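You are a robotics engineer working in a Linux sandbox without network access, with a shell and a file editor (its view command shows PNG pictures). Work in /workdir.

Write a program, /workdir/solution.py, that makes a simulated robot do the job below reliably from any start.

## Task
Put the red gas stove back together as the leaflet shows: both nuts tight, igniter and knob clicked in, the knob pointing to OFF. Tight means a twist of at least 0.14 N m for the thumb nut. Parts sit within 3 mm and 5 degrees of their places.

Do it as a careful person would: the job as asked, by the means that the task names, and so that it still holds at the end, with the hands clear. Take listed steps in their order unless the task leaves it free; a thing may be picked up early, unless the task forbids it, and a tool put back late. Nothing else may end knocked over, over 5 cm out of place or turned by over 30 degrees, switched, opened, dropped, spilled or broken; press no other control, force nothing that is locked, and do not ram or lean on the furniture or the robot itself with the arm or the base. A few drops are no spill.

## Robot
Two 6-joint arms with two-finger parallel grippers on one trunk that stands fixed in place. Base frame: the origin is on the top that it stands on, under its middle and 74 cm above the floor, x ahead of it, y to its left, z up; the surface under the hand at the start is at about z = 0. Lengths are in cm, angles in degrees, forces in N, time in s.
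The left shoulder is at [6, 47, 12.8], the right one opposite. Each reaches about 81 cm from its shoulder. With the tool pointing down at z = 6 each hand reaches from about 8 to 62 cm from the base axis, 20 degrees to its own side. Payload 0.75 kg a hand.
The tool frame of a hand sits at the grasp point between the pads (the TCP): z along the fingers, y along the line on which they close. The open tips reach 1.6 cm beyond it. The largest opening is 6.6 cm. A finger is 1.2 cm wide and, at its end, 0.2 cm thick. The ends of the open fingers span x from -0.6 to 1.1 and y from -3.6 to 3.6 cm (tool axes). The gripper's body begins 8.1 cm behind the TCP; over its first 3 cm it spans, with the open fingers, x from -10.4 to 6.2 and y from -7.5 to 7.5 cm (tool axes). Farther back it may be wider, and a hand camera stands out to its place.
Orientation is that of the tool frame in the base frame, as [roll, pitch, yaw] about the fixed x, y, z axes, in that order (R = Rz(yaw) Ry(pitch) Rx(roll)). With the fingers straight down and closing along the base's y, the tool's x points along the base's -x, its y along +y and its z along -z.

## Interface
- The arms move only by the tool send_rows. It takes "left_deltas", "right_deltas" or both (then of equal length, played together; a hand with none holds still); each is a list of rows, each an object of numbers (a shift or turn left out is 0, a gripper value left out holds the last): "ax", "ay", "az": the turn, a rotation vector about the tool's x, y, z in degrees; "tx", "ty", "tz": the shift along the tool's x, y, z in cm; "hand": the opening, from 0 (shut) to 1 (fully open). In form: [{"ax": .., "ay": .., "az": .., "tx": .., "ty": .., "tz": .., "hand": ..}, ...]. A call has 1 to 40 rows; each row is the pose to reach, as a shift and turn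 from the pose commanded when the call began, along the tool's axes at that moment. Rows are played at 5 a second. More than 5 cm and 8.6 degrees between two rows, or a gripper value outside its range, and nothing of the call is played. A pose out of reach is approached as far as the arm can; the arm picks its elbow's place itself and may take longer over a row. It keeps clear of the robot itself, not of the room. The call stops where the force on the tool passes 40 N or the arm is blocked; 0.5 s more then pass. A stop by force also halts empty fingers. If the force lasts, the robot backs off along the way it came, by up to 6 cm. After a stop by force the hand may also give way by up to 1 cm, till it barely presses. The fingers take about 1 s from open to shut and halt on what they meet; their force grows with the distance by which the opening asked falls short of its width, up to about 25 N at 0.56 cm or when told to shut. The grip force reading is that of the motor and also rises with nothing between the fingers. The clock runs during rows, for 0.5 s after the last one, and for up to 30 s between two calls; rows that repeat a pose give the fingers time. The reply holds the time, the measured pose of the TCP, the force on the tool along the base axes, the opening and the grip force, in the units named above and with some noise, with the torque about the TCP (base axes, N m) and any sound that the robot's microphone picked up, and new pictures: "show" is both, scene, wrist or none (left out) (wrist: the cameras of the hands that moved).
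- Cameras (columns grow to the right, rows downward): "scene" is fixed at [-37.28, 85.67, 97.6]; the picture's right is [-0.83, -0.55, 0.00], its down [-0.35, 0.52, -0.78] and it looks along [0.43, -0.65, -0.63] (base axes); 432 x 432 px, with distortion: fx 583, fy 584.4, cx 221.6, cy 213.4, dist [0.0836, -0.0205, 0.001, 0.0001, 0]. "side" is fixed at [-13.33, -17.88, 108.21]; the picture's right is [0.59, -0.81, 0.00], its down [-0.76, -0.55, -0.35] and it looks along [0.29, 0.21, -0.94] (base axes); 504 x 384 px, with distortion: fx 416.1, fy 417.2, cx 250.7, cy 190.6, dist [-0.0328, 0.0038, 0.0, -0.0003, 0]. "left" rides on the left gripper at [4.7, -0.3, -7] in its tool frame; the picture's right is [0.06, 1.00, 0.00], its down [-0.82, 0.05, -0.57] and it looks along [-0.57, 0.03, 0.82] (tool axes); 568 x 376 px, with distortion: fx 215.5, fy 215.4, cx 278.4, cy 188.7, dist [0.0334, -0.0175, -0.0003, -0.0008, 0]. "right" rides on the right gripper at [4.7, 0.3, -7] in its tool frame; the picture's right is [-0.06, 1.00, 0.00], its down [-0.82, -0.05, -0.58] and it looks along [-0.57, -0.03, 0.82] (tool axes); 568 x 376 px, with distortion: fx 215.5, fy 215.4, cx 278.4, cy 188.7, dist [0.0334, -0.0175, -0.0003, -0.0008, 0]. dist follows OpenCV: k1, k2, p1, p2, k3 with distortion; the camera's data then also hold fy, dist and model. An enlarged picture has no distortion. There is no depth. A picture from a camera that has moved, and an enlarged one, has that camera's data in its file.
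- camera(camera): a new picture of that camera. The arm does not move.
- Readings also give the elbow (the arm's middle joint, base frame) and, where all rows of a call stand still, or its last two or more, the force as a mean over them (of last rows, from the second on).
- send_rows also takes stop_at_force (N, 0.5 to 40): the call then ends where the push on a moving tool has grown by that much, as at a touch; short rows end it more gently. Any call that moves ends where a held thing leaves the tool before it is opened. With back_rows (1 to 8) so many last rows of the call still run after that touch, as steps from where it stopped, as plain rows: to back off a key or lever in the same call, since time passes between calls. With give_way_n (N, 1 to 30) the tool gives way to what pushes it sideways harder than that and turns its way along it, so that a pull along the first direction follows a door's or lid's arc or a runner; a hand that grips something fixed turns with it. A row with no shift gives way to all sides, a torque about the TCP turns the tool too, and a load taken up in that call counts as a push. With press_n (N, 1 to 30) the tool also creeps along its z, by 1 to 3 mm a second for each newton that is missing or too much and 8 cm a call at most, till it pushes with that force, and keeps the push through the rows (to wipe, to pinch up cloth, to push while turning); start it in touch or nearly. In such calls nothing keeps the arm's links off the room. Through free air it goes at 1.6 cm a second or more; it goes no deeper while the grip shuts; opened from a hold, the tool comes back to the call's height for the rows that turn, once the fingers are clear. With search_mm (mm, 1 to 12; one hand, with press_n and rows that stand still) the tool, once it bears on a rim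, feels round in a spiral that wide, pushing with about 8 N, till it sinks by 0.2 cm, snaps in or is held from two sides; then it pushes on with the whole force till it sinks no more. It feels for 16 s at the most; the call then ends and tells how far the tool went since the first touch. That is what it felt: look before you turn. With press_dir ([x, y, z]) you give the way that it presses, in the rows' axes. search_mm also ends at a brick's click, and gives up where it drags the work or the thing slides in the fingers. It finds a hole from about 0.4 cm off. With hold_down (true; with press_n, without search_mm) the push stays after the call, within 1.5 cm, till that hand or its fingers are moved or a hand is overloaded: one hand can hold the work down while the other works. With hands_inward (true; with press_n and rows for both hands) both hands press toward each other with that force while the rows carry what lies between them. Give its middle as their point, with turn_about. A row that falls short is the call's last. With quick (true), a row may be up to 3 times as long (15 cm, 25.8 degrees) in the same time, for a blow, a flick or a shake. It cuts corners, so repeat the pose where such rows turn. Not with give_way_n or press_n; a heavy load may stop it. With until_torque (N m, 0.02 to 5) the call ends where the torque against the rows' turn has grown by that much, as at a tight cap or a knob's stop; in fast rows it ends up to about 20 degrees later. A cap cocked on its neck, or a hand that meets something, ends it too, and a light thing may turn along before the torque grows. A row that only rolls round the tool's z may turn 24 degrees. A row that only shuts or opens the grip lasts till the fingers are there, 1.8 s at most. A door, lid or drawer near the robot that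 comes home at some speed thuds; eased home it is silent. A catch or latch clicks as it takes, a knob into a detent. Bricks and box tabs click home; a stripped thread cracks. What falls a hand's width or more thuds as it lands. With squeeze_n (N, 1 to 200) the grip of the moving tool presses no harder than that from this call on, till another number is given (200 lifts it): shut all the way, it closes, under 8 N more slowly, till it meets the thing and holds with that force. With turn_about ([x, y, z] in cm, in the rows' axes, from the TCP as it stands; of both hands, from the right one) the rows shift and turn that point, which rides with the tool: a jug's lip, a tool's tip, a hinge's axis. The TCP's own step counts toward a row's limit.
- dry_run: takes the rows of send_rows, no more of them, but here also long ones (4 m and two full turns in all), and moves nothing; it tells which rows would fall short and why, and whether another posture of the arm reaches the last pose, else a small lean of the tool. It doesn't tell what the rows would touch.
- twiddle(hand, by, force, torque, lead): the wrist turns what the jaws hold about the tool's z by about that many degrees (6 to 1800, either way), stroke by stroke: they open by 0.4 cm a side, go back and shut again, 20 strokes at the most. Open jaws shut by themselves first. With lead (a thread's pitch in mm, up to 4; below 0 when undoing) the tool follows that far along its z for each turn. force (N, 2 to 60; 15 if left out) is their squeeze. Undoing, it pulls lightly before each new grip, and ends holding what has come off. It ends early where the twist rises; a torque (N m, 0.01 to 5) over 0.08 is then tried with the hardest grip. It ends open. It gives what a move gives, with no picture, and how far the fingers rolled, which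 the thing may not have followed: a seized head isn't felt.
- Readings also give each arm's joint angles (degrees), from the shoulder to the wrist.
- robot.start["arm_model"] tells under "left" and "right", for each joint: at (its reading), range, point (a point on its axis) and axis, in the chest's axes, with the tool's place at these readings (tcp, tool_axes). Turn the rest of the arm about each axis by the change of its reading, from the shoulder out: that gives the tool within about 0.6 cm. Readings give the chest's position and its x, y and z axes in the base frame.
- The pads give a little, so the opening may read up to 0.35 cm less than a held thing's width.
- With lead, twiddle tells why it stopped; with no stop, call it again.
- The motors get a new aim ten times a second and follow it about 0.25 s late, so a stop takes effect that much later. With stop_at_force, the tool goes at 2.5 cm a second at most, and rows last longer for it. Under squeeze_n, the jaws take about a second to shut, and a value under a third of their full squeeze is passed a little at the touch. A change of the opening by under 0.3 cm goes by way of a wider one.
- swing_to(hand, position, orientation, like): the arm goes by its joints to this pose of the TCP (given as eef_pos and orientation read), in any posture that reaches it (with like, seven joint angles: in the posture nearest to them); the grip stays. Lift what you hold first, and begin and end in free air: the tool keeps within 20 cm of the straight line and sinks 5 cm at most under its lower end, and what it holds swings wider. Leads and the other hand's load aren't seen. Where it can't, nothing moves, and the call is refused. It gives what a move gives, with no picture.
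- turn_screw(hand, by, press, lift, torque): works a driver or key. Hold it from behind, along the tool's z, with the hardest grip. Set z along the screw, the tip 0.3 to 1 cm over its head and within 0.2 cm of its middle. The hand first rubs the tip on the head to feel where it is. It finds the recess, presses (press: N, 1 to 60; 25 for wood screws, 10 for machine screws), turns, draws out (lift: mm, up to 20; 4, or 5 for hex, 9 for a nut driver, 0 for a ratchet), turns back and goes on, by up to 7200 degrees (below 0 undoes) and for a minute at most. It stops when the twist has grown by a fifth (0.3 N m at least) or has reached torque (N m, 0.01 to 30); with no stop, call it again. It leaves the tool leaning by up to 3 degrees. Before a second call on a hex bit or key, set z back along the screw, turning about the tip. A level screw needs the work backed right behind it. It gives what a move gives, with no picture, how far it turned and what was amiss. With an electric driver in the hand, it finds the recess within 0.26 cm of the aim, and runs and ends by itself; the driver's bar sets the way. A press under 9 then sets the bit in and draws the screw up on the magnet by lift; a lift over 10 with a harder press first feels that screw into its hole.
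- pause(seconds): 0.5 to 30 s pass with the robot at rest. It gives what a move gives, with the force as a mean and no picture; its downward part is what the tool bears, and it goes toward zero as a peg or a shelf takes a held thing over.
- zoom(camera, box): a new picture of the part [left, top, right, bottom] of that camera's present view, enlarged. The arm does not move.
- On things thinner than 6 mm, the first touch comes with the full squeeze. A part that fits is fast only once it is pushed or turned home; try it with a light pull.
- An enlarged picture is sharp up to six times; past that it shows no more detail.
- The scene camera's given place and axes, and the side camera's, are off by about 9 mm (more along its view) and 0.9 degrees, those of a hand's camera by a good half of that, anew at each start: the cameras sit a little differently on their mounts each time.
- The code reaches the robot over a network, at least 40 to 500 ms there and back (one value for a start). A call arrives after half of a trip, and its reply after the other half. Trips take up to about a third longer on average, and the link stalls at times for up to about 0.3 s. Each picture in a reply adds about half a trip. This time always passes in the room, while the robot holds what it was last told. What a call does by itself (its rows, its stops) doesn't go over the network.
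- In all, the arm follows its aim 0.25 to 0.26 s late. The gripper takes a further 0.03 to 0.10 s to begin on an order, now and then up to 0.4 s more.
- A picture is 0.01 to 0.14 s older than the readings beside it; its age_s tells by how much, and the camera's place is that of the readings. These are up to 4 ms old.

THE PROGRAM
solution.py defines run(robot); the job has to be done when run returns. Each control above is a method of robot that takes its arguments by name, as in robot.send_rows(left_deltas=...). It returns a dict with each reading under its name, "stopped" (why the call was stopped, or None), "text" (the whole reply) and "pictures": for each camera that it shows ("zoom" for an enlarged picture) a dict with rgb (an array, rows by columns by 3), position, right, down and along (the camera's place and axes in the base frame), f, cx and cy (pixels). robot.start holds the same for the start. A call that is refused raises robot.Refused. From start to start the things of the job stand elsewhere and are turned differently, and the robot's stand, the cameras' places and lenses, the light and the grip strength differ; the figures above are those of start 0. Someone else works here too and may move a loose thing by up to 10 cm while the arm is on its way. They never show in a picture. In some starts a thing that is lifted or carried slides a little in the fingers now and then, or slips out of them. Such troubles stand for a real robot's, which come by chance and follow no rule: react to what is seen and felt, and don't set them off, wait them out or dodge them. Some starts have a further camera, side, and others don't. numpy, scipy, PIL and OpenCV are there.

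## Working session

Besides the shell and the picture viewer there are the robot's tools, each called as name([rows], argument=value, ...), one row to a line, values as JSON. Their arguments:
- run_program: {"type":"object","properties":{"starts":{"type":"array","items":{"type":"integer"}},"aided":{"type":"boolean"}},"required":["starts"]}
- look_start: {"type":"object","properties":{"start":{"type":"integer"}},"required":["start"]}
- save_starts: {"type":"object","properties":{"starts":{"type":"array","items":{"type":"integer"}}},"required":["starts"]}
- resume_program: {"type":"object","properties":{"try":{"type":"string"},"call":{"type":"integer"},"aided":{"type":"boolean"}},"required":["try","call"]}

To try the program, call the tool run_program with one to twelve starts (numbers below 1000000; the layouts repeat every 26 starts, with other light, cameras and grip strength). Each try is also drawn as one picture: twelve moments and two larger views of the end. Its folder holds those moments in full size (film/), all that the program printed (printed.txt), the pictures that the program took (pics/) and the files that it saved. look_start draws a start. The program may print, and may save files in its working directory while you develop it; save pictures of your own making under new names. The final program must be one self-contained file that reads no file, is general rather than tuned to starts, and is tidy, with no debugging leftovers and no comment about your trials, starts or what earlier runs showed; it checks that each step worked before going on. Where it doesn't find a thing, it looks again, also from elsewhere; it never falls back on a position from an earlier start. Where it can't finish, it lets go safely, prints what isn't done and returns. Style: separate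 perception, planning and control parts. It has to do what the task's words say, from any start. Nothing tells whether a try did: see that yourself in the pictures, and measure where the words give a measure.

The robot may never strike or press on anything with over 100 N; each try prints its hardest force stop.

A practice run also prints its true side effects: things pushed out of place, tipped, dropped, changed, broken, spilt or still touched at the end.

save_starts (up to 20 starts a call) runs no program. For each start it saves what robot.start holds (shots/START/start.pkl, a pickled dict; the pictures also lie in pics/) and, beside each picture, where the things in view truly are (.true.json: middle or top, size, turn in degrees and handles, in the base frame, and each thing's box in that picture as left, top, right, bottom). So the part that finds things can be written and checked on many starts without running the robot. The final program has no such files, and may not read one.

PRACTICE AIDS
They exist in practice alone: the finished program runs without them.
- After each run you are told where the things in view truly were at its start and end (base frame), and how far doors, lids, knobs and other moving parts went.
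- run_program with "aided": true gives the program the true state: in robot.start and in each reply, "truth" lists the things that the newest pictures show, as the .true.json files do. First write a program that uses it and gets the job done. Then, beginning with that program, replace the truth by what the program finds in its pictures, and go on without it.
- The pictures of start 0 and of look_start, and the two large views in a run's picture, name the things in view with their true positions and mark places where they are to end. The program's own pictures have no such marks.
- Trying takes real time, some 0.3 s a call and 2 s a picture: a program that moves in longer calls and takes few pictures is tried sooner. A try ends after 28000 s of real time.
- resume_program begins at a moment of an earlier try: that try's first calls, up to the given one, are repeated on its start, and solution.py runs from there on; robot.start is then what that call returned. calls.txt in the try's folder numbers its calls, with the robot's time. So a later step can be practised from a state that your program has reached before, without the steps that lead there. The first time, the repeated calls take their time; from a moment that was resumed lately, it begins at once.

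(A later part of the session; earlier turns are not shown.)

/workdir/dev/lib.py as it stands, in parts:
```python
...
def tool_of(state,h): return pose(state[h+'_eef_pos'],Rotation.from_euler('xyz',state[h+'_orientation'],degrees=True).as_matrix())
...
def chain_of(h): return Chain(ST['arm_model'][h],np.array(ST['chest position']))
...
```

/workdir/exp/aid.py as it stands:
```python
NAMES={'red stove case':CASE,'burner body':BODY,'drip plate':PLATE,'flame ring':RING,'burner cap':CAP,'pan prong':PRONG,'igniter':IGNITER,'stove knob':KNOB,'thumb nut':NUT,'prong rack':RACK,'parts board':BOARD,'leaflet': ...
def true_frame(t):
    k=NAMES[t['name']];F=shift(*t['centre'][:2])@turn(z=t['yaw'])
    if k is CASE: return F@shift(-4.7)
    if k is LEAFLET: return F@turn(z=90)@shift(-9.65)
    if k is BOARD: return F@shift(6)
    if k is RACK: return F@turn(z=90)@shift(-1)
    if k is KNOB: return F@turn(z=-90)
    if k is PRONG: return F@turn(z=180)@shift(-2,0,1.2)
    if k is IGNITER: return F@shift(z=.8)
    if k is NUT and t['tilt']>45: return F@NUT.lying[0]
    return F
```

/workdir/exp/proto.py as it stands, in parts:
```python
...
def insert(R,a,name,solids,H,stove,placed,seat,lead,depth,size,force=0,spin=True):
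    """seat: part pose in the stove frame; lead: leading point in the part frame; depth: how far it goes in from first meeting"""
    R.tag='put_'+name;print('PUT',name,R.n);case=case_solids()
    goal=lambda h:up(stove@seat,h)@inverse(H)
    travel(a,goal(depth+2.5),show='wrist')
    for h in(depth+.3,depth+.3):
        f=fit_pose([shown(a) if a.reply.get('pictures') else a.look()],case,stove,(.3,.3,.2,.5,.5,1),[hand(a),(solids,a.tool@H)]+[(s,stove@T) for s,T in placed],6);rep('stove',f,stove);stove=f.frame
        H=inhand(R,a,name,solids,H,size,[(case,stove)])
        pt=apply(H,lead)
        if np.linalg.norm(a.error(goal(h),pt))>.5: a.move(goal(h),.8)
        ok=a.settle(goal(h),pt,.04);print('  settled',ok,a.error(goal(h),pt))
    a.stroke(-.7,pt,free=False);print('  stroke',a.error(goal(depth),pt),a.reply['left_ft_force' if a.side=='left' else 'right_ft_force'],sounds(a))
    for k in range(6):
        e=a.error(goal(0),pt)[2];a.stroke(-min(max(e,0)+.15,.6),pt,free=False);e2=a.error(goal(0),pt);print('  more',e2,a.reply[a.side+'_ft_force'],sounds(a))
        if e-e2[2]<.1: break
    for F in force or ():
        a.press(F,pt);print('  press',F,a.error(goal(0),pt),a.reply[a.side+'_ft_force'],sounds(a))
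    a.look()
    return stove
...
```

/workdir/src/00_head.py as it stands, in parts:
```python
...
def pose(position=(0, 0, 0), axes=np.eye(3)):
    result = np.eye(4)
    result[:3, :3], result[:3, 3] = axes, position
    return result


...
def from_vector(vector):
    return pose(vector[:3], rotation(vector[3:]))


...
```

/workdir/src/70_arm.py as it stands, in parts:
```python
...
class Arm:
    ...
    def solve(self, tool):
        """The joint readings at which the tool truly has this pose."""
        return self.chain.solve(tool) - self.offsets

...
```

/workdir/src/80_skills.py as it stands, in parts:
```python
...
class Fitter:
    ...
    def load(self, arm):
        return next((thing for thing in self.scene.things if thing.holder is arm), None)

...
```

View /workdir/view/a.png

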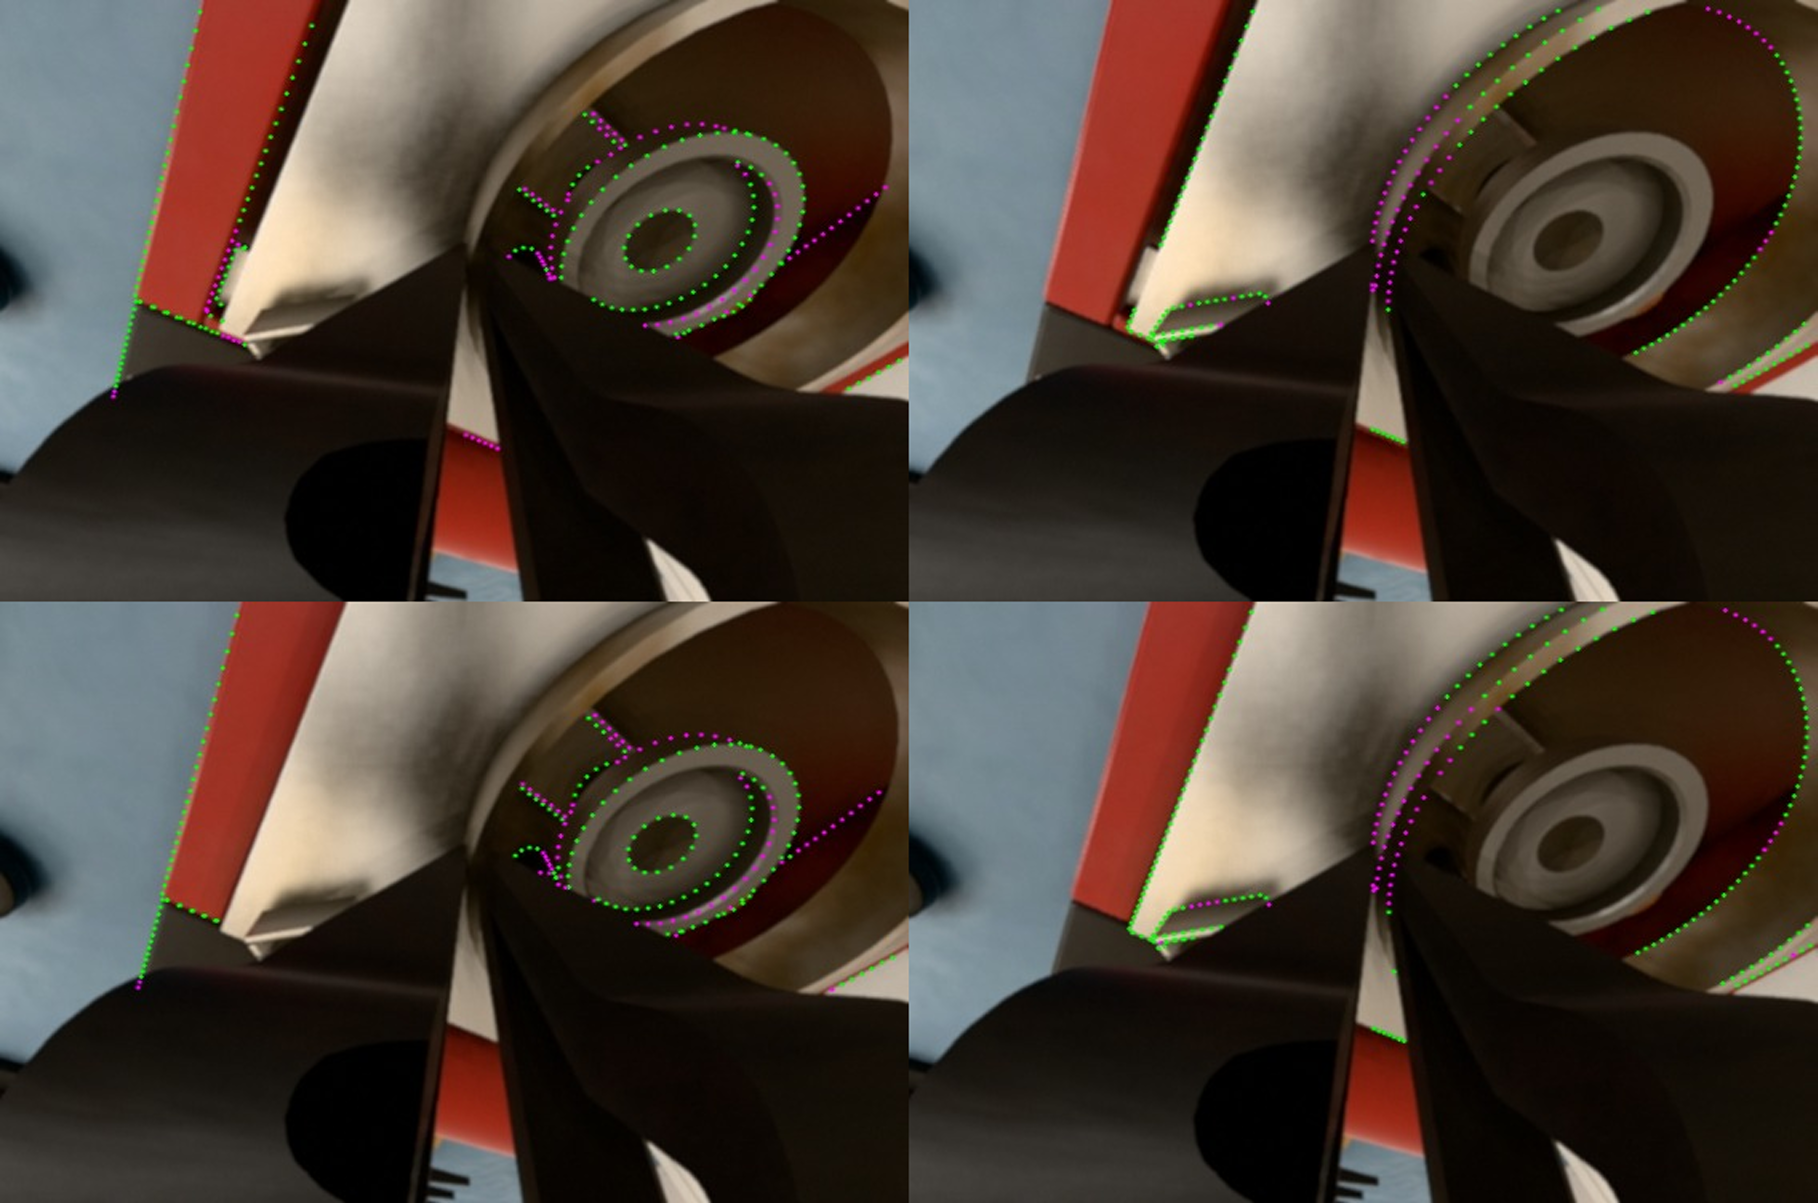

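```bash
cd /workdir/dev && python3 - <<'E'
from lib import *
def extra(r): return ' | '.join(l for l in r['text'].splitlines() if not l.startswith(('left_','right_','chest','time_s')))
for r in ('017_start148','017_start151','017_start145'):
    L=load(r);print('==',r)
    for i,e in enumerate(L):
        x=extra(e['r'])
        if i>4 and (e['name']=='swing_to' or e['r'].get('stopped') or 'reach' in x or 'allow' in x):
            print(i+1,e['name'],[k for k in e['args'] if 'delta' in k],x[:330])
E
tail -12 ../runs/017_start148/dev.txt | cut -c1-260; grep -i "giving\|fail" ../runs/017_start148/printed.txt
```

```text
== 017_start148
6 send_rows ['left_deltas'] left joints allow a turn about the tool's z of: [170.0, -170.0]
7 send_rows ['right_deltas'] right joints allow a turn about the tool's z of: [170.0, -170.0]
8 send_rows ['right_deltas'] right joints allow a turn about the tool's z of: [170.0, -170.0]
9 send_rows ['right_deltas'] right joints allow a turn about the tool's z of: [170.0, -170.0]
10 send_rows ['right_deltas'] right joints allow a turn about the tool's z of: [170.0, -170.0]
11 send_rows ['right_deltas'] right joints allow a turn about the tool's z of: [170.0, -170.0]
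12 send_rows ['left_deltas'] left joints allow a turn about the tool's z of: [170.0, -170.0]
13 send_rows ['left_deltas'] left joints allow a turn about the tool's z of: [250.0, -100.0]
14 send_rows ['left_deltas'] left joints allow a turn about the tool's z of: [100.0, -250.0]
15 send_rows ['left_deltas'] left joints allow a turn about the tool's z of: [170.0, -170.0]
16 send_rows ['left_deltas'] left joints allow a turn about the tool's z of: [170.0, -170.0]
17 send_rows ['right_deltas'] right joints allow a turn about the tool's z of: [170.0, -170.0]
18 send_rows ['right_deltas'] right joints allow a turn about the tool's z of: [250.0, -100.0]
19 send_rows ['right_deltas'] right joints allow a turn about the tool's z of: [100.0, -250.0]
20 send_rows ['right_deltas'] right joints allow a turn about the tool's z of: [170.0, -170.0]
21 send_rows ['right_deltas'] right joints allow a turn about the tool's z of: [160.0, -180.0]
22 send_rows ['right_deltas'] right joints allow a turn about the tool's z of: [160.0, -180.0]
24 send_rows ['right_deltas'] right joints allow a turn about the tool's z of: [160.0, -180.0]
25 send_rows ['right_deltas'] right joints allow a turn about the tool's z of: [160.0, -180.0]
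26 send_rows ['right_deltas'] right joints allow a turn about the tool's z of: [170.0, -180.0]
28 send_rows ['right_deltas'] right joints allow a turn about the tool's z of: [170.0, -180.0]
30 send_rows ['right_deltas'] right joints allow a turn about the tool's z of: [170.0, -180.0]
31 send_rows ['right_deltas'] right joints allow a turn about the tool's z of: [170.0, -180.0]
32 send_rows ['right_deltas'] right joints allow a turn about the tool's z of: [170.0, -180.0]
33 send_rows ['right_deltas'] right joints allow a turn about the tool's z of: [170.0, -180.0]
34 send_rows ['right_deltas'] right joints allow a turn about the tool's z of: [170.0, -180.0]
35 send_rows ['right_deltas'] right joints allow a turn about the tool's z of: [170.0, -180.0]
36 send_rows ['right_deltas'] right joints allow a turn about the tool's z of: [170.0, -180.0] | heard: snap
37 send_rows ['right_deltas'] right joints allow a turn about the tool's z of: [170.0, -180.0]
38 send_rows ['right_deltas'] right joints allow a turn about the tool's z of: [170.0, -180.0]
39 send_rows ['right_deltas'] right joints allow a turn about the tool's z of: [170.0, -180.0]
40 send_rows ['right_deltas'] right joints allow a turn about the tool's z of: [170.0, -180.0]
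42 send_rows ['right_deltas'] right joints allow a turn about the tool's z of: [170.0, -170.0]
43 send_rows ['left_deltas'] left joints allow a turn about the tool's z of: [180.0, -170.0]
44 send_rows ['left_deltas'] left joints allow a turn about the tool's z of: [170.0, -170.0]
46 send_rows ['left_deltas'] left joints allow a turn about the tool's z of: [170.0, -170.0]
47 send_rows ['left_deltas'] left joints allow a turn about the tool's z of: [180.0, -170.0]
48 send_rows ['left_deltas'] left joints allow a turn about the tool's z of: [170.0, -170.0]
49 send_rows ['left_deltas'] left joints allow a turn about the tool's z of: [170.0, -170.0]
50 send_rows ['left_deltas'] left joints allow a turn about the tool's z of: [170.0, -170.0]
51 send_rows ['left_deltas'] left joints allow a turn about the tool's z of: [170.0, -170.0]
52 send_rows ['left_deltas'] left joints allow a turn about the tool's z of: [170.0, -170.0]
53 send_rows ['left_deltas'] left joints allow a turn about the tool's z of: [170.0, -170.0]
54 send_rows ['left_deltas'] left joints allow a turn about the tool's z of: [170.0, -170.0]
55 send_rows ['left_deltas'] left joints allow a turn about the tool's z of: [170.0, -170.0]
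57 send_rows ['left_deltas'] left joints allow a turn about the tool's z of: [170.0, -170.0]
58 send_rows ['right_deltas'] right joints allow a turn about the tool's z of: [170.0, -180.0]
59 send_rows ['right_deltas'] right joints allow a turn about the tool's z of: [170.0, -180.0]
61 send_rows ['right_deltas'] right joints allow a turn about the tool's z of: [170.0, -180.0]
62 send_rows ['right_deltas'] right joints allow a turn about the tool's z of: [170.0, -180.0]
63 send_rows ['right_deltas'] right joints allow a turn about the tool's z of: [130.0, -210.0]
65 send_rows ['right_deltas'] right joints allow a turn about the tool's z of: [130.0, -210.0]
67 send_rows ['right_deltas'] right joints allow a turn about the tool's z of: [130.0, -210.0]
68 send_rows ['right_deltas'] right joints allow a turn about the tool's z of: [130.0, -210.0]
69 send_rows ['right_deltas'] right joints allow a turn about the tool's z of: [130.0, -210.0]
70 send_rows ['right_deltas'] right joints allow a turn about the tool's z of: [130.0, -210.0]
71 send_rows ['right_deltas'] right joints allow a turn about the tool's z of: [130.0, -210.0]
72 send_rows ['right_deltas'] right joints allow a turn about the tool's z of: [130.0, -210.0]
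73 send_rows ['right_deltas'] right joints allow a turn about the tool's z of: [60.0, -280.0]
74 send_rows ['right_deltas'] right joints allow a turn about the tool's z of: [130.0, -210.0]
76 send_rows ['right_deltas'] right joints allow a turn about the tool's z of: [60.0, -280.0]
77 send_rows ['right_deltas'] right joints allow a turn about the tool's z of: [130.0, -210.0]
78 send_rows ['right_deltas'] right joints allow a turn about the tool's z of: [60.0, -280.0]
79 send_rows ['right_deltas'] right joints allow a turn about the tool's z of: [130.0, -210.0]
80 send_rows ['right_deltas'] right joints allow a turn about the tool's z of: [60.0, -280.0]
81 send_rows ['right_deltas'] right joints allow a turn about the tool's z of: [130.0, -210.0]
82 send_rows ['right_deltas'] right joints allow a turn about the tool's z of: [60.0, -280.0]
83 send_rows ['right_deltas'] right joints allow a turn about the tool's z of: [130.0, -210.0]
85 send_rows ['right_deltas'] right joints allow a turn about the tool's z of: [130.0, -210.0]
86 send_rows ['right_deltas'] right joints allow a turn about the tool's z of: [60.0, -280.0]
87 send_rows ['right_deltas'] right joints allow a turn about the tool's z of: [130.0, -210.0]
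88 send_rows ['right_deltas'] right joints allow a turn about the tool's z of: [60.0, -280.0]
89 send_rows ['right_deltas'] right joints allow a turn about the tool's z of: [130.0, -210.0]
90 send_rows ['right_deltas'] right joints allow a turn about the tool's z of: [60.0, -280.0]
91 send_rows ['right_deltas'] right joints allow a turn about the tool's z of: [130.0, -210.0]
92 send_rows ['right_deltas'] right joints allow a turn about the tool's z of: [60.0, -280.0]
93 send_rows ['right_deltas'] right joints allow a turn about the tool's z of: [130.0, -210.0]
95 send_rows ['right_deltas'] right joints allow a turn about the tool's z of: [130.0, -210.0]
96 send_rows ['right_deltas'] right joints allow a turn about the tool's z of: [60.0, -280.0]
97 send_rows ['right_deltas'] right joints allow a turn about the tool's z of: [130.0, -210.0]
98 send_rows ['right_deltas'] right joints allow a turn about the tool's z of: [60.0, -280.0]
99 send_rows ['right_deltas'] right joints allow a turn about the tool's z of: [130.0, -210.0]
100 send_rows ['right_deltas'] right joints allow a turn about the tool's z of: [60.0, -280.0]
101 send_rows ['right_deltas'] right joints allow a turn about the tool's z of: [130.0, -210.0]
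102 send_rows ['right_deltas'] right joints allow a turn about the tool's z of: [60.0, -280.0]
103 send_rows ['right_deltas'] right joints allow a turn about the tool's z of: [130.0, -210.0]
105 send_rows ['right_deltas'] right joints allow a turn about the tool's z of: [130.0, -210.0]
106 send_rows ['right_deltas'] right joints allow a turn about the tool's z of: [130.0, -210.0]
107 send_rows ['right_deltas'] right joints allow a turn about the tool's z of: [130.0, -210.0]
108 send_rows ['right_deltas'] right joints allow a turn about the tool's z of: [60.0, -280.0]
109 send_rows ['right_deltas'] right joints allow a turn about the tool's z of: [130.0, -210.0]
110 send_rows ['right_deltas'] right joints allow a turn about the tool's z of: [60.0, -280.0]
111 send_rows ['right_deltas'] right joints allow a turn about the tool's z of: [130.0, -210.0]
112 send_rows ['right_deltas'] right joints allow a turn about the tool's z of: [60.0, -280.0]
113 send_rows ['right_deltas'] right joints allow a turn about the tool's z of: [130.0, -210.0]
114 send_rows ['right_deltas'] right joints allow a turn about the tool's z of: [60.0, -280.0]
115 send_rows ['right_deltas'] right joints allow a turn about the tool's z of: [130.0, -210.0]
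117 send_rows ['right_deltas'] right joints allow a turn about the tool's z of: [130.0, -210.0]
118 send_rows ['right_deltas'] right joints allow a turn about the tool's z of: [60.0, -280.0]
119 send_rows ['right_deltas'] right joints allow a turn about the tool's z of: [130.0, -210.0]
120 send_rows ['right_deltas'] right joints allow a turn about the tool's z of: [60.0, -280.0]
121 send_rows ['right_deltas'] right joints allow a turn about the tool's z of: [130.0, -210.0]
122 send_rows ['right_deltas'] right joints allow a turn about the tool's z of: [60.0, -280.0]
123 send_rows ['right_deltas'] right joints allow a turn about the tool's z of: [130.0, -210.0]
124 send_rows ['right_deltas'] right joints allow a turn about the tool's z of: [60.0, -280.0]
125 send_rows ['right_deltas'] right joints allow a turn about the tool's z of: [130.0, -210.0]
127 send_rows ['right_deltas'] right joints allow a turn about the tool's z of: [130.0, -210.0]
128 send_rows ['right_deltas'] right joints allow a turn about the tool's z of: [130.0, -210.0]
129 send_rows ['right_deltas'] right joints allow a turn about the tool's z of: [60.0, -280.0]
130 send_rows ['right_deltas'] right joints allow a turn about the tool's z of: [130.0, -210.0]
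131 send_rows ['right_deltas'] right joints allow a turn about the tool's z of: [60.0, -280.0]
132 send_rows ['right_deltas'] right joints allow a turn about the tool's z of: [130.0, -210.0]
133 send_rows ['right_deltas'] right joints allow a turn about the tool's z of: [60.0, -280.0]
134 send_rows ['right_deltas'] right joints allow a turn about the tool's z of: [130.0, -210.0]
135 send_rows ['right_deltas'] right joints allow a turn about the tool's z of: [60.0, -280.0]
136 send_rows ['right_deltas'] right joints allow a turn about the tool's z of: [130.0, -210.0]
138 send_rows ['right_deltas'] right joints allow a turn about the tool's z of: [130.0, -210.0]
139 send_rows ['right_deltas'] right joints allow a turn about the tool's z of: [60.0, -280.0]
140 send_rows ['right_deltas'] right joints allow a turn about the tool's z of: [130.0, -210.0]
141 send_rows ['right_deltas'] right joints allow a turn about the tool's z of: [60.0, -280.0]
142 send_rows ['right_deltas'] right joints allow a turn about the tool's z of: [130.0, -210.0]
143 send_rows ['right_deltas'] right joints allow a turn about the tool's z of: [60.0, -280.0]
144 send_rows ['right_deltas'] right joints allow a turn about the tool's z of: [130.0, -210.0]
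145 send_rows ['right_deltas'] right joints allow a turn about the tool's z of: [80.0, -270.0] | stopped in row 5 (right hand): the torque grew by the amount asked; the commanded pose is now the measured one
146 send_rows ['right_deltas'] right joints allow a turn about the tool's z of: [130.0, -210.0]
148 send_rows ['right_deltas'] right joints allow a turn about the tool's z of: [130.0, -210.0]
149 send_rows ['right_deltas'] right joints allow a turn about the tool's z of: [130.0, -210.0]
150 send_rows ['right_deltas'] right joints allow a turn about the tool's z of: [130.0, -210.0]
151 send_rows ['right_deltas'] right joints allow a turn about the tool's z of: [130.0, -210.0] | stopped in row 3 (right hand): the torque grew by the amount asked; the commanded pose is now the measured one
152 send_rows ['right_deltas'] right joints allow a turn about the tool's z of: [100.0, -240.0]
153 send_rows ['right_deltas'] right joints allow a turn about the tool's z of: [100.0, -240.0]
154 send_rows ['right_deltas'] right joints allow a turn about the tool's z of: [100.0, -240.0]
156 send_rows ['right_deltas'] right joints allow a turn about the tool's z of: [160.0, -180.0]
157 send_rows ['right_deltas'] right joints allow a turn about the tool's z of: [160.0, -180.0]
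158 send_rows ['right_deltas'] right joints allow a turn about the tool's z of: [160.0, -180.0]
159 send_rows ['right_deltas'] right joints allow a turn about the tool's z of: [160.0, -180.0]
160 send_rows ['right_deltas'] right joints allow a turn about the tool's z of: [160.0, -180.0]
161 send_rows ['right_deltas'] right joints allow a turn about the tool's z of: [160.0, -180.0]
162 send_rows ['right_deltas'] right joints allow a turn about the tool's z of: [160.0, -180.0]
164 send_rows ['right_deltas'] right joints allow a turn about the tool's z of: [160.0, -180.0]
165 send_rows ['right_deltas'] right joints allow a turn about the tool's z of: [160.0, -180.0]
166 send_rows ['right_deltas'] right joints allow a turn about the tool's z of: [160.0, -180.0]
167 send_rows ['right_deltas'] right joints allow a turn about the tool's z of: [160.0, -180.0]
168 send_rows ['right_deltas'] right joints allow a turn about the tool's z of: [160.0, -180.0]
170 send_rows ['right_deltas'] right joints allow a turn about the tool's z of: [160.0, -180.0]
171 send_rows ['right_deltas'] right joints allow a turn about the tool's z of: [160.0, -180.0]
172 send_rows ['right_deltas'] right joints allow a turn about the tool's z of: [180.0, -160.0]
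174 send_rows ['right_deltas'] right joints allow a turn about the tool's z of: [180.0, -160.0]
176 send_rows ['right_deltas'] right joints allow a turn about the tool's z of: [180.0, -160.0]
177 send_rows ['right_deltas'] right joints allow a turn about the tool's z of: [180.0, -160.0]
178 send_rows ['right_deltas'] right joints allow a turn about the tool's z of: [180.0, -160.0]
179 send_rows ['right_deltas'] right joints allow a turn about the tool's z of: [180.0, -160.0]
180 send_rows ['right_deltas'] right joints allow a turn about the tool's z of: [180.0, -160.0]
181 send_rows ['right_deltas'] right joints allow a turn about the tool's z of: [180.0, -160.0]
182 send_rows ['right_deltas'] right joints allow a turn about the tool's z of: [180.0, -160.0]
183 send_rows ['right_deltas'] right joints allow a turn about the tool's z of: [180.0, -160.0]
< truncated lines 158-1316 >
... left joints allow a turn about the tool's z of: [120.0, -220.0]
437 send_rows ['left_deltas'] left joints allow a turn about the tool's z of: [120.0, -220.0]
438 send_rows ['left_deltas'] left joints allow a turn about the tool's z of: [120.0, -220.0]
439 send_rows ['left_deltas'] left joints allow a turn about the tool's z of: [120.0, -220.0]
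440 send_rows ['left_deltas'] left joints allow a turn about the tool's z of: [120.0, -220.0]
441 send_rows ['left_deltas'] left joints allow a turn about the tool's z of: [120.0, -220.0]
442 send_rows ['left_deltas'] left joints allow a turn about the tool's z of: [120.0, -220.0]
443 send_rows ['left_deltas'] left joints allow a turn about the tool's z of: [120.0, -220.0]
444 send_rows ['left_deltas'] left joints allow a turn about the tool's z of: [120.0, -220.0]
445 send_rows ['left_deltas'] left joints allow a turn about the tool's z of: [120.0, -220.0]
446 send_rows ['left_deltas'] left joints allow a turn about the tool's z of: [120.0, -220.0]
447 send_rows ['left_deltas'] left joints allow a turn about the tool's z of: [120.0, -220.0]
448 send_rows ['left_deltas'] left joints allow a turn about the tool's z of: [120.0, -220.0]
449 send_rows ['left_deltas'] left joints allow a turn about the tool's z of: [120.0, -220.0]
450 send_rows ['left_deltas'] left joints allow a turn about the tool's z of: [120.0, -220.0]
451 send_rows ['left_deltas'] left joints allow a turn about the tool's z of: [120.0, -220.0]
452 send_rows ['left_deltas'] left joints allow a turn about the tool's z of: [120.0, -220.0]
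453 send_rows ['left_deltas'] left joints allow a turn about the tool's z of: [120.0, -220.0]
454 send_rows ['left_deltas'] left joints allow a turn about the tool's z of: [120.0, -220.0]
455 send_rows ['left_deltas'] left joints allow a turn about the tool's z of: [120.0, -220.0]
456 send_rows ['left_deltas'] left joints allow a turn about the tool's z of: [120.0, -220.0]
457 send_rows ['left_deltas'] left joints allow a turn about the tool's z of: [120.0, -220.0]
458 send_rows ['left_deltas'] left joints allow a turn about the tool's z of: [120.0, -220.0]
459 send_rows ['left_deltas'] left joints allow a turn about the tool's z of: [120.0, -220.0]
460 send_rows ['left_deltas'] left joints allow a turn about the tool's z of: [120.0, -220.0]
461 send_rows ['left_deltas'] left joints allow a turn about the tool's z of: [120.0, -220.0]
462 send_rows ['left_deltas'] left joints allow a turn about the tool's z of: [120.0, -220.0]
463 send_rows ['left_deltas'] left joints allow a turn about the tool's z of: [120.0, -220.0]
464 send_rows ['left_deltas'] left joints allow a turn about the tool's z of: [120.0, -220.0]
465 send_rows ['left_deltas'] left joints allow a turn about the tool's z of: [120.0, -220.0]
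466 send_rows ['left_deltas'] left joints allow a turn about the tool's z of: [120.0, -220.0]
467 send_rows ['left_deltas'] left joints allow a turn about the tool's z of: [120.0, -220.0]
468 send_rows ['left_deltas'] left joints allow a turn about the tool's z of: [120.0, -220.0]
469 send_rows ['left_deltas'] left joints allow a turn about the tool's z of: [120.0, -220.0]
470 send_rows ['left_deltas'] left joints allow a turn about the tool's z of: [120.0, -220.0]
471 send_rows ['left_deltas'] left joints allow a turn about the tool's z of: [120.0, -220.0]
472 send_rows ['left_deltas'] left joints allow a turn about the tool's z of: [120.0, -220.0]
473 send_rows ['left_deltas'] left joints allow a turn about the tool's z of: [120.0, -220.0]
474 send_rows ['left_deltas'] left joints allow a turn about the tool's z of: [120.0, -220.0]
475 send_rows ['left_deltas'] left joints allow a turn about the tool's z of: [120.0, -220.0]
476 send_rows ['left_deltas'] left joints allow a turn about the tool's z of: [120.0, -220.0]
477 send_rows ['left_deltas'] left joints allow a turn about the tool's z of: [120.0, -220.0]
478 send_rows ['left_deltas'] left joints allow a turn about the tool's z of: [120.0, -220.0]
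479 send_rows ['left_deltas'] left joints allow a turn about the tool's z of: [120.0, -220.0]
480 send_rows ['left_deltas'] left joints allow a turn about the tool's z of: [120.0, -220.0]
481 send_rows ['left_deltas'] left joints allow a turn about the tool's z of: [120.0, -220.0]
482 send_rows ['left_deltas'] left joints allow a turn about the tool's z of: [120.0, -220.0]
483 send_rows ['left_deltas'] left joints allow a turn about the tool's z of: [120.0, -220.0]
484 send_rows ['left_deltas'] left joints allow a turn about the tool's z of: [120.0, -220.0]
485 send_rows ['left_deltas'] left joints allow a turn about the tool's z of: [120.0, -220.0]
486 send_rows ['left_deltas'] left joints allow a turn about the tool's z of: [120.0, -220.0]
487 send_rows ['left_deltas'] left joints allow a turn about the tool's z of: [120.0, -220.0]
488 send_rows ['left_deltas'] left joints allow a turn about the tool's z of: [120.0, -220.0]
489 send_rows ['left_deltas'] left joints allow a turn about the tool's z of: [120.0, -220.0]
490 send_rows ['left_deltas'] left joints allow a turn about the tool's z of: [120.0, -220.0]
491 send_rows ['left_deltas'] left joints allow a turn about the tool's z of: [120.0, -220.0]
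492 send_rows ['left_deltas'] left joints allow a turn about the tool's z of: [120.0, -220.0]
493 send_rows ['left_deltas'] left joints allow a turn about the tool's z of: [120.0, -220.0]
494 send_rows ['left_deltas'] left joints allow a turn about the tool's z of: [120.0, -220.0]
495 send_rows ['left_deltas'] left joints allow a turn about the tool's z of: [120.0, -220.0]
496 send_rows ['left_deltas'] left joints allow a turn about the tool's z of: [120.0, -220.0]
497 send_rows ['left_deltas'] left joints allow a turn about the tool's z of: [120.0, -220.0]
498 send_rows ['left_deltas'] left joints allow a turn about the tool's z of: [120.0, -220.0]
499 send_rows ['left_deltas'] left joints allow a turn about the tool's z of: [120.0, -220.0]
500 send_rows ['left_deltas'] left joints allow a turn about the tool's z of: [120.0, -220.0]
501 send_rows ['left_deltas'] left joints allow a turn about the tool's z of: [120.0, -220.0]
502 send_rows ['left_deltas'] left joints allow a turn about the tool's z of: [120.0, -220.0]
503 send_rows ['left_deltas'] left joints allow a turn about the tool's z of: [120.0, -220.0]
504 send_rows ['left_deltas'] left joints allow a turn about the tool's z of: [120.0, -220.0]
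505 send_rows ['left_deltas'] left joints allow a turn about the tool's z of: [120.0, -220.0]
506 send_rows ['left_deltas'] left joints allow a turn about the tool's z of: [120.0, -220.0]
507 send_rows ['left_deltas'] left joints allow a turn about the tool's z of: [120.0, -220.0]
508 send_rows ['left_deltas'] left joints allow a turn about the tool's z of: [120.0, -220.0]
509 send_rows ['left_deltas'] left joints allow a turn about the tool's z of: [120.0, -220.0]
510 send_rows ['left_deltas'] left joints allow a turn about the tool's z of: [120.0, -220.0]
511 send_rows ['left_deltas'] left joints allow a turn about the tool's z of: [120.0, -220.0]
512 send_rows ['left_deltas'] left joints allow a turn about the tool's z of: [120.0, -220.0]
513 send_rows ['left_deltas'] left joints allow a turn about the tool's z of: [160.0, -180.0]
514 send_rows ['left_deltas'] left joints allow a turn about the tool's z of: [170.0, -180.0]
515 send_rows ['left_deltas'] left joints allow a turn about the tool's z of: [170.0, -170.0]
516 send_rows ['left_deltas'] left joints allow a turn about the tool's z of: [170.0, -170.0]
517 send_rows ['left_deltas'] left joints allow a turn about the tool's z of: [170.0, -170.0]
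518 send_rows ['left_deltas'] left joints allow a turn about the tool's z of: [170.0, -170.0]
519 send_rows ['left_deltas'] left joints allow a turn about the tool's z of: [170.0, -170.0]
520 send_rows ['left_deltas'] left joints allow a turn about the tool's z of: [170.0, -180.0]
521 send_rows ['left_deltas'] left joints allow a turn about the tool's z of: [170.0, -180.0]
522 send_rows ['left_deltas'] left joints allow a turn about the tool's z of: [170.0, -180.0]
523 send_rows ['left_deltas'] left joints allow a turn about the tool's z of: [170.0, -180.0]
524 send_rows ['left_deltas'] left joints allow a turn about the tool's z of: [170.0, -180.0]
525 send_rows ['left_deltas'] left joints allow a turn about the tool's z of: [170.0, -180.0]
526 send_rows ['left_deltas'] left joints allow a turn about the tool's z of: [170.0, -180.0]
527 send_rows ['left_deltas'] left joints allow a turn about the tool's z of: [160.0, -180.0]
528 send_rows ['left_deltas'] left joints allow a turn about the tool's z of: [170.0, -180.0]
529 send_rows ['left_deltas'] left joints allow a turn about the tool's z of: [170.0, -180.0] | stops so far: 1, the hardest at 40 N | stopped in row 6 (left hand): the force on the tool passed its limit at 40 N (the readings are from after the stop); the commanded pose is now the measured one
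531 send_rows ['left_deltas'] left joints allow a turn about the tool's z of: [170.0, -170.0] | stops so far: 1, the hardest at 40 N
532 send_rows ['left_deltas'] left joints allow a turn about the tool's z of: [170.0, -180.0] | stops so far: 1, the hardest at 40 N
533 send_rows ['left_deltas'] left joints allow a turn about the tool's z of: [170.0, -180.0] | stops so far: 1, the hardest at 40 N
534 send_rows ['left_deltas'] left joints allow a turn about the tool's z of: [170.0, -180.0] | stops so far: 1, the hardest at 40 N
535 send_rows ['left_deltas'] left joints allow a turn about the tool's z of: [170.0, -180.0] | stops so far: 1, the hardest at 40 N
537 send_rows ['left_deltas'] left joints allow a turn about the tool's z of: [170.0, -180.0] | stops so far: 1, the hardest at 40 N
538 send_rows ['left_deltas'] left joints allow a turn about the tool's z of: [170.0, -180.0] | stops so far: 1, the hardest at 40 N
539 send_rows ['left_deltas'] left joints allow a turn about the tool's z of: [120.0, -220.0] | stops so far: 1, the hardest at 40 N
540 send_rows ['left_deltas'] left joints allow a turn about the tool's z of: [120.0, -220.0] | stops so far: 1, the hardest at 40 N
541 send_rows ['left_deltas'] left joints allow a turn about the tool's z of: [120.0, -220.0] | stops so far: 1, the hardest at 40 N
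542 send_rows ['left_deltas'] left joints allow a turn about the tool's z of: [120.0, -220.0] | stops so far: 1, the hardest at 40 N
543 send_rows ['left_deltas'] left joints allow a turn about the tool's z of: [120.0, -220.0] | stops so far: 1, the hardest at 40 N
544 send_rows ['left_deltas'] left joints allow a turn about the tool's z of: [120.0, -220.0] | stops so far: 1, the hardest at 40 N
545 send_rows ['left_deltas'] left joints allow a turn about the tool's z of: [120.0, -220.0] | stops so far: 1, the hardest at 40 N
546 send_rows ['left_deltas'] left joints allow a turn about the tool's z of: [120.0, -220.0] | stops so far: 1, the hardest at 40 N
547 send_rows ['left_deltas'] left joints allow a turn about the tool's z of: [120.0, -220.0] | stops so far: 1, the hardest at 40 N
548 send_rows ['left_deltas'] left joints allow a turn about the tool's z of: [120.0, -220.0] | stops so far: 1, the hardest at 40 N
549 send_rows ['left_deltas'] left joints allow a turn about the tool's z of: [120.0, -220.0] | stops so far: 1, the hardest at 40 N
550 send_rows ['left_deltas'] left joints allow a turn about the tool's z of: [120.0, -220.0] | stops so far: 1, the hardest at 40 N
551 send_rows ['left_deltas'] left joints allow a turn about the tool's z of: [120.0, -220.0] | stops so far: 1, the hardest at 40 N
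552 send_rows ['left_deltas'] left joints allow a turn about the tool's z of: [120.0, -220.0] | stops so far: 1, the hardest at 40 N
553 send_rows ['left_deltas'] left hand out of reach, approached as far as the arm can: row 25 (row 25: the arm would meet the robot's body; short by 0.6 cm and 2.0 degrees) | left joints allow a turn about the tool's z of: [300.0, -40.0] | stops so far: 2, the hardest at 40 N | stopped in row 26 (left hand): the arm was blocked (arm near the robot's body); 
555 send_rows ['left_deltas'] left joints allow a turn about the tool's z of: [170.0, -170.0] | stops so far: 2, the hardest at 40 N
556 send_rows ['left_deltas'] left hand out of reach, approached as far as the arm can: row 13 (row 13: the arm would meet the robot's body; short by 0.6 cm and 5.0 degrees) | left joints allow a turn about the tool's z of: [10.0, -70.0] | stops so far: 2, the hardest at 40 N
557 swing_to [] stops so far: 2, the hardest at 40 N
559 send_rows ['left_deltas'] left joints allow a turn about the tool's z of: [170.0, -170.0] | stops so far: 2, the hardest at 40 N
560 send_rows ['left_deltas'] left hand out of reach, approached as far as the arm can: row 13 (row 13: the arm would meet the robot's body; short by 0.9 cm and 8.0 degrees) | left joints allow a turn about the tool's z of: [270.0, -80.0] | stops so far: 2, the hardest at 40 N
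561 swing_to [] stops so far: 2, the hardest at 40 N
563 send_rows ['left_deltas'] left joints allow a turn about the tool's z of: [170.0, -170.0] | stops so far: 2, the hardest at 40 N
564 send_rows ['left_deltas'] left hand out of reach, approached as far as the arm can: row 13 (row 13: the arm would meet the robot's body; short by 0.9 cm and 8.0 degrees) | left joints allow a turn about the tool's z of: [270.0, -80.0] | stops so far: 2, the hardest at 40 N
565 swing_to [] stops so far: 2, the hardest at 40 N
567 send_rows ['left_deltas'] left joints allow a turn about the tool's z of: [170.0, -170.0] | stops so far: 2, the hardest at 40 N
568 send_rows ['left_deltas'] left hand out of reach, approached as far as the arm can: row 13 (row 13: the arm would meet the robot's body; short by 1.0 cm and 8.0 degrees) | left joints allow a turn about the tool's z of: [270.0, -80.0] | stops so far: 2, the hardest at 40 N
569 swing_to [] stops so far: 2, the hardest at 40 N
570 send_rows ['left_deltas'] left joints allow a turn about the tool's z of: [170.0, -170.0] | stops so far: 2, the hardest at 40 N
 622  1550   held prong True [-0.00 0.01 0.02|-0.3 0.1 0.0]
 625  1557   settle [0.06 0.01 0.03]
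 631  1566   land [0.03 -0.07 -0.39]
 632  1568   sink [0.05 -0.05 -0.15][3.2, 7.7, -2.5]
 632  1568   put []
 634  1572   fit 185 stove 0.70/721 [-0.01 0.11 -0.06|0.3 -0.1 0.1] z 0.06
 635  1572   fit 186 prong 0.75/217 [-0.04 0.01 -0.05|-0.7 0.6 0.6] z 6.16
 635  1572   misfit prong 0.10 1.1
 635  1572   fit 187 prong 0.73/214 [-0.00 0.06 -0.00|0.0 0.0 0.7] z 6.21
 635  1572   release prong True [0.04 0.04 -0.00|0.0 0.0 -0.4] TRUE [ 5.8 -5.7  8.4] foot 5.9 yaw -46 tilt 4
 635  1572 take knob right lean 0 cost 0.4 to stove
 636  1586   fit 188 knob 0.83/106 [-0.06 0.05 -0.06|-0.1 -0.1 -2.2] z -0.06
Giving up: it found no way there; nothing moved. Not fitted: knob.
```

```bash
cd /workdir/runs && cat > /workdir/dev/w.sh <<'E'
#!/bin/bash
# w.sh RUN FROM TO [exclude-regex] : lines of dev.txt between two calls
awk -v a=$2 -v b=$3 '$1+0>=a && $1+0<=b' /workdir/runs/*$1/dev.txt | grep -v "${4:-NOTHING}" | cut -c1-${W:-170}
E
chmod +x /workdir/dev/w.sh; grep -H '!!' 017_start*/dev.txt | grep -v "heard: snap" | sed 's/the commanded pose is now the measured one//g; s/stopped in//; s/(the readings are from after the stop)//; s/stops so far.*| stopped.* w / w /' | cut -c10-200; echo; ../dev/w.sh 017_start145 518 534 "fit .* stove"; echo; ../dev/w.sh 017_start148 386 405 "fit .* stove"
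```

```text
144/dev.txt: 171   443   !! right  row 8 (right hand): the held thing left the tool;  stopped in row 8 (right hand): the held thing left the tool;  w 0.0 at [ 39.9 -16.5  16. ]
145/dev.txt: 529  1233   !! left  row 6 (left hand): the force on the tool passed its limit at 40 N ;   w 2.22 at [38.3 40.   3.6]
145/dev.txt: 553  1304   !! left  row 26 (left hand): the arm was blocked (arm near the robot's body);  left hand out of reach, approached as far as the arm can: row 25 (row 25: the arm would
146/dev.txt:  20    71 stove [-0.02 -1.02 -0.01|0.0 -0.0 -0.0] leaflet 0.7/0 plate 0.2/44!! rack 0.4/0 board 0.2/1 body 0.1/8 ring 0.2/0 cap 0.2/-0 knob 0.1/-1 nut 0.1/0 nut 0.4/-0
146/dev.txt:  89   293   !! left  row 5 (left hand): the force on the tool passed its limit at 40 N ;   w 2.0 at [27.7 15.4  5.7]
147/dev.txt: 218   551   !! left  row 5 (left hand): the held thing left the tool;  stopped in row 5 (left hand): the held thing left the tool;  w 0.0 at [44.1  4.6  6.6]
148/dev.txt: 403  1030   !! left  row 6 (left hand): the force on the tool passed its limit at 46 N ;   w 2.19 at [28.7 49.5  3.5]
151/dev.txt:  87   334   !! left  row 5 (left hand): the force on the tool passed its limit at 40 N ;   w 2.03 at [27.1  8.3  5.8]
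151/dev.txt: 346   949   !! left  row 7 (left hand): the held thing left the tool;   w 0.0 at [31.6 33.   4.8]
153/dev.txt:  20    86 stove [-0.89 -0.20 0.01|0.0 -0.0 0.8] leaflet 9.9/4!! plate 0.1/-1 rack 0.6/-4 board 0.1/1 body 0.3/-1 ring 0.1/-0 cap 0.1/0 knob 0.1/-23 nut 0.5/0 nut 0.2/0
153/dev.txt:  74   270   !! right  row 8 (right hand): the held thing left the tool;  stopped in row 8 (right hand): the held thing left the tool;  w 0.0 at [ 26.1 -22.3  11.7]

 519  1215   settle [-0.44 -0.30 -0.49]
 525  1224   land [-0.41 -0.12 -0.09]
 525  1224   sink [-0.41 -0.12 -0.09][9.4, -1.4, 3.6]
 525  1224   put []
 527  1228   fit 117 plate 0.76/361 [-0.61 -0.07 -0.00|-0.4 -0.0 0.1] z -0.00
 527  1228   release plate True [-0.61 -0.07 -0.00|-0.0 -0.0 -91.1] TRUE [50.   1.8  1. ] foot 0.0 yaw 6 tilt 0
 527  1228 take plate left lean 0 cost 0.6 to stove
 528  1231   fit 118 plate 0.80/351 [-0.01 -0.02 -0.00|-0.4 -0.1 -0.0] z -0.01
 529  1233   !! left stopped in row 6 (left hand): the force on the tool passed its limit at 40 N (the readings are from after the stop); the commanded pose is now the me
 529  1233 TROUBLE the left arm stopped: stopped in row 6 (left hand): the force on the tool passed its limit at 40 N (the readings are from after the stop); the commande
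 529  1233 recover plate TRUE [50.   1.7  1. ] foot 0.0 yaw 6 tilt 0
 530  1233 look_round plate
 531  1235   rivals plate 1 0.85(42,45,-1) 0.25(42,45,40) 0.05(54,45,-1) 0.05(41,33,83)
 531  1235 take plate left lean 0 cost 0.6 to stove
 532  1240   fit 119 plate 0.80/349 [-0.01 0.14 0.03|-0.4 -0.1 0.1] z 0.03

 390   998   settle [-0.80 -0.17 -0.19]
 396  1008   land [-1.22 0.04 -0.48]
 396  1008   sink [-1.22 0.04 -0.48][9.0, -1.9, 0.8]
 396  1008   put []
 398  1012   fit 99 plate 0.41/302 [-1.27 0.01 -0.36|0.4 -0.1 0.5] z -0.36
 398  1012   release plate False [0.00 0.00 0.00|-0.0 -0.0 -90.6] TRUE [-41.1   0.4   1. ] foot 0.0 yaw 93 tilt 0
 398  1012 take plate left lean 0 cost 0.6 to stove
 399  1018   fit 100 plate 0.32/392 [-0.63 0.39 -0.58|-0.5 0.2 -0.0] z -0.58
 400  1018 look_round plate
 401  1023   rivals plate 1 0.83(33,45,-0) 0.13(33,45,42) 0.04(46,45,-0) 0.04(32,32,83)
 401  1023   take False width 6.57
 401  1023 take plate left lean 0 cost 0.6 to stove
 402  1027   fit 101 plate 0.78/359 [-0.03 -0.05 -0.13|-0.0 0.3 -0.1] z -0.13
 403  1030   !! left stopped in row 6 (left hand): the force on the tool passed its limit at 46 N (the readings are from after the stop); the commanded pose is now the me
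 403  1030 TROUBLE the left arm stopped: stopped in row 6 (left hand): the force on the tool passed its limit at 46 N (the readings are from after the stop); the commande
 403  1030 recover plate TRUE [-41.1   0.    1. ] foot 0.0 yaw 92 tilt 0
 404  1030 look_round plate
 405  1032   rivals plate 1 0.42(33,45,-1) 0.08(34,46,43) 0.07(34,60,-1) 0.04(47,47,12)
 405  1032 take plate left lean 0 cost 0.6 to stove
```

```bash
cd /workdir/runs && W=140 ../dev/w.sh 017_start146 76 100 "fit .* stove\|held"; echo; W=140 ../dev/w.sh 017_start151 80 88 "fit .* stove\|held"; echo; W=260 ../dev/w.sh 017_start147 196 222 "fit .* stove"
```

```text
  77   255   fit 25 nut 0.92/66 [0.06 -0.19 0.03|0.0 0.0 0.0] z 0.04
  78   257   settle [0.01 0.05 -0.00]
  79   257   fit 26 nut 0.63/429 [-0.03 0.09 0.19|0.3 0.2 0.0] z 0.23
  81   263   take True width 2.0
  81   263 put nut left
  83   271   fit 28 nut 0.66/318 [-0.03 -0.01 0.03|-1.5 0.3 -0.0] z 6.28
  85   280   fit 30 nut 0.54/398 [-0.02 0.05 0.02|2.3 1.4 -0.0] z 4.05
  86   288   settle [0.10 -0.08 0.17]
  89   293   !! left stopped in row 5 (left hand): the force on the tool passed its limit at 40 N (the readings are from after the stop); th
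  89   293 TROUBLE the left arm stopped: stopped in row 5 (left hand): the force on the tool passed its limit at 40 N (the readings are from
  89   293 recover nut TRUE [ 0.1 -5.9  4.4] foot 3.5 yaw 161 tilt 1
  90   294 put nut left
  92   306   fit 31 nut 0.57/299 [-0.02 -0.03 -0.01|0.3 1.0 -0.0] z 2.86
  94   310   fit 32 nut 0.61/397 [-0.00 0.05 0.04|0.6 -0.1 0.0] z 0.72
  98   318   settle [0.19 -0.01 0.19]

  81   317   fit 29 nut 0.71/299 [-0.05 -0.01 0.05|-0.5 0.3 -0.0] z 6.29
  83   322   fit 31 nut 0.70/302 [0.01 0.02 -0.02|0.2 0.2 -0.0] z 4.06
  83   322   settle [0.03 -0.00 -0.01]
  87   334   !! left stopped in row 5 (left hand): the force on the tool passed its limit at 40 N (the readings are from after the stop); th
  87   334 TROUBLE the left arm stopped: stopped in row 5 (left hand): the force on the tool passed its limit at 40 N (the readings are from
  87   334 recover nut TRUE [-0.  -5.7  4.2] foot 3.4 yaw -124 tilt 0
  88   336 put nut left

 197   505   fit 59 nut 0.76/360 [-0.02 0.04 -0.09|-0.3 0.8 -0.0] z 3.20
 197   505   misfit nut 0.10 0.8
 200   515   settle [0.01 0.15 0.22]
 207   526   fit 61 nut 0.76/368 [0.06 0.02 0.07|0.2 -0.6 0.0] z 3.30
 207   526   misfit nut 0.09 0.6
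 210   532   settle [-0.03 0.07 -0.05]
 213   536   fit 63 nut 0.74/357 [0.01 0.05 -0.04|-0.0 0.4 -0.0] z 3.17
 213   536   misfit nut 0.06 0.4
 213   536   settle [0.00 0.01 0.14]
 218   551   !! left stopped in row 5 (left hand): the held thing left the tool; the commanded pose is now the measured one stopped in row 5 (left hand): the held thing left the tool; the commanded pose is now the measured one w 0.0 at [44.1  4.6  6.6]
 218   551 TROUBLE the left arm stopped: stopped in row 5 (left hand): the held thing left the tool; the commanded pose is now the measured one 0.05 0.05 0.07 0.04 0.00(w0.01) 0.08 0.06 -0.01(w0.03) 0.04 0.00 0.04
```

```bash
cd /workdir/dev && cat >> lib.py <<'E'
def replay(run,side,first=0,last=10**9):
    """(call, start joints, commands, end joints, entry, synced) from the rows sent"""
    L=load(run);st=[e for e in L if e['r'].get('chest position') is not None][0]['r'];c=chain_of(side)
    for e in L[:0]: pass
    cmd=None;q=None;sync=False
    for i,e in enumerate(L):
        a,r=e['args'],e['r']
        if side+'_eef_pos' not in r: continue
        new=c.solve(tool_of(r,side));cmds=[]
        if e['name']=='swing_to' and a['hand']==side:
            cmd=pose(a['position'],Rotation.from_euler('xyz',a['orientation'],degrees=True).as_matrix());sync=True;cmds=[c.solve(cmd)]
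        elif e['name']=='send_rows' and side+'_deltas' in a:
            F=[cmd@from_vector([w[k] for k in ('tx','ty','tz','ax','ay','az')]) for w in a[side+'_deltas']];cmds=[c.solve(f) for f in F];cmd=F[-1]
            if r.get('stopped') or 'out of reach' in r['text']: sync=False;cmd=tool_of(r,side)
        if cmds and q is not None and first<=i+1<=last: yield i+1,q,np.array(cmds),new,e,sync
        if cmds or q is None: q=new
E
python3 - <<'E'
from lib import *
np.set_printoptions(precision=2)
for run,a,b in (('017_start146',86,89),('017_start151',84,87)):
    for n,q,C,new,e,s in replay(run,'left',a,b):
        print(n,'start',q[1:3],'cmd-start sh',(C-q)[:,1],'el',(C-q)[:,2],'moved',(new-q)[1:3],e['r']['left_ft_force'])
E
```

```text
86 start [26.01 92.6 ] cmd-start sh [-4.51 -4.51 -4.51 -3.29] el [3.21 3.21 3.21 2.77] moved [-2.23  3.04] [2.3, -3.8, 0.5]
87 start [23.78 95.64] cmd-start sh [-1.22 -1.22 -1.22 -1.22] el [-0.34 -0.34 -0.34 -0.34] moved [-0.04  0.03] [2.2, -2.8, -1.2]
88 start [23.73 95.67] cmd-start sh [-1.22 -1.22 -1.22 -1.22] el [-0.34 -0.34 -0.34 -0.34] moved [ 0.01 -0.02] [3.3, -5.5, 0.7]
89 start [23.74 95.65] cmd-start sh [-0.02  0.48  0.98  1.41  1.41  0.2 ] el [-0.34 -0.34 -0.34 -0.34 -0.34 -0.34] moved [0.78 0.05] [-0.4, 1.0, -1.4]
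84 start [32.37 81.98] cmd-start sh [-1.38 -1.38 -1.38 -1.38] el [-0.35 -0.35 -0.35 -0.35] moved [-0.01 -0.24] [0.7, -3.2, 0.4]
85 start [32.36 81.74] cmd-start sh [-1.38 -1.38 -1.38 -1.38] el [-0.35 -0.35 -0.35 -0.35] moved [-0.04  0.04] [-0.1, -0.3, -1.5]
86 start [32.33 81.78] cmd-start sh [-1.38 -1.38 -1.38 -1.38] el [-0.35 -0.35 -0.35 -0.35] moved [-0.02  0.02] [0.4, -1.3, -2.3]
87 start [32.31 81.81] cmd-start sh [-0.13  0.29  0.7   1.06  1.06 -0.2 ] el [-0.35 -0.35 -0.35 -0.35 -0.35 -0.35] moved [ 0.91 -0.08] [-1.2, 1.2, -6.4]
```

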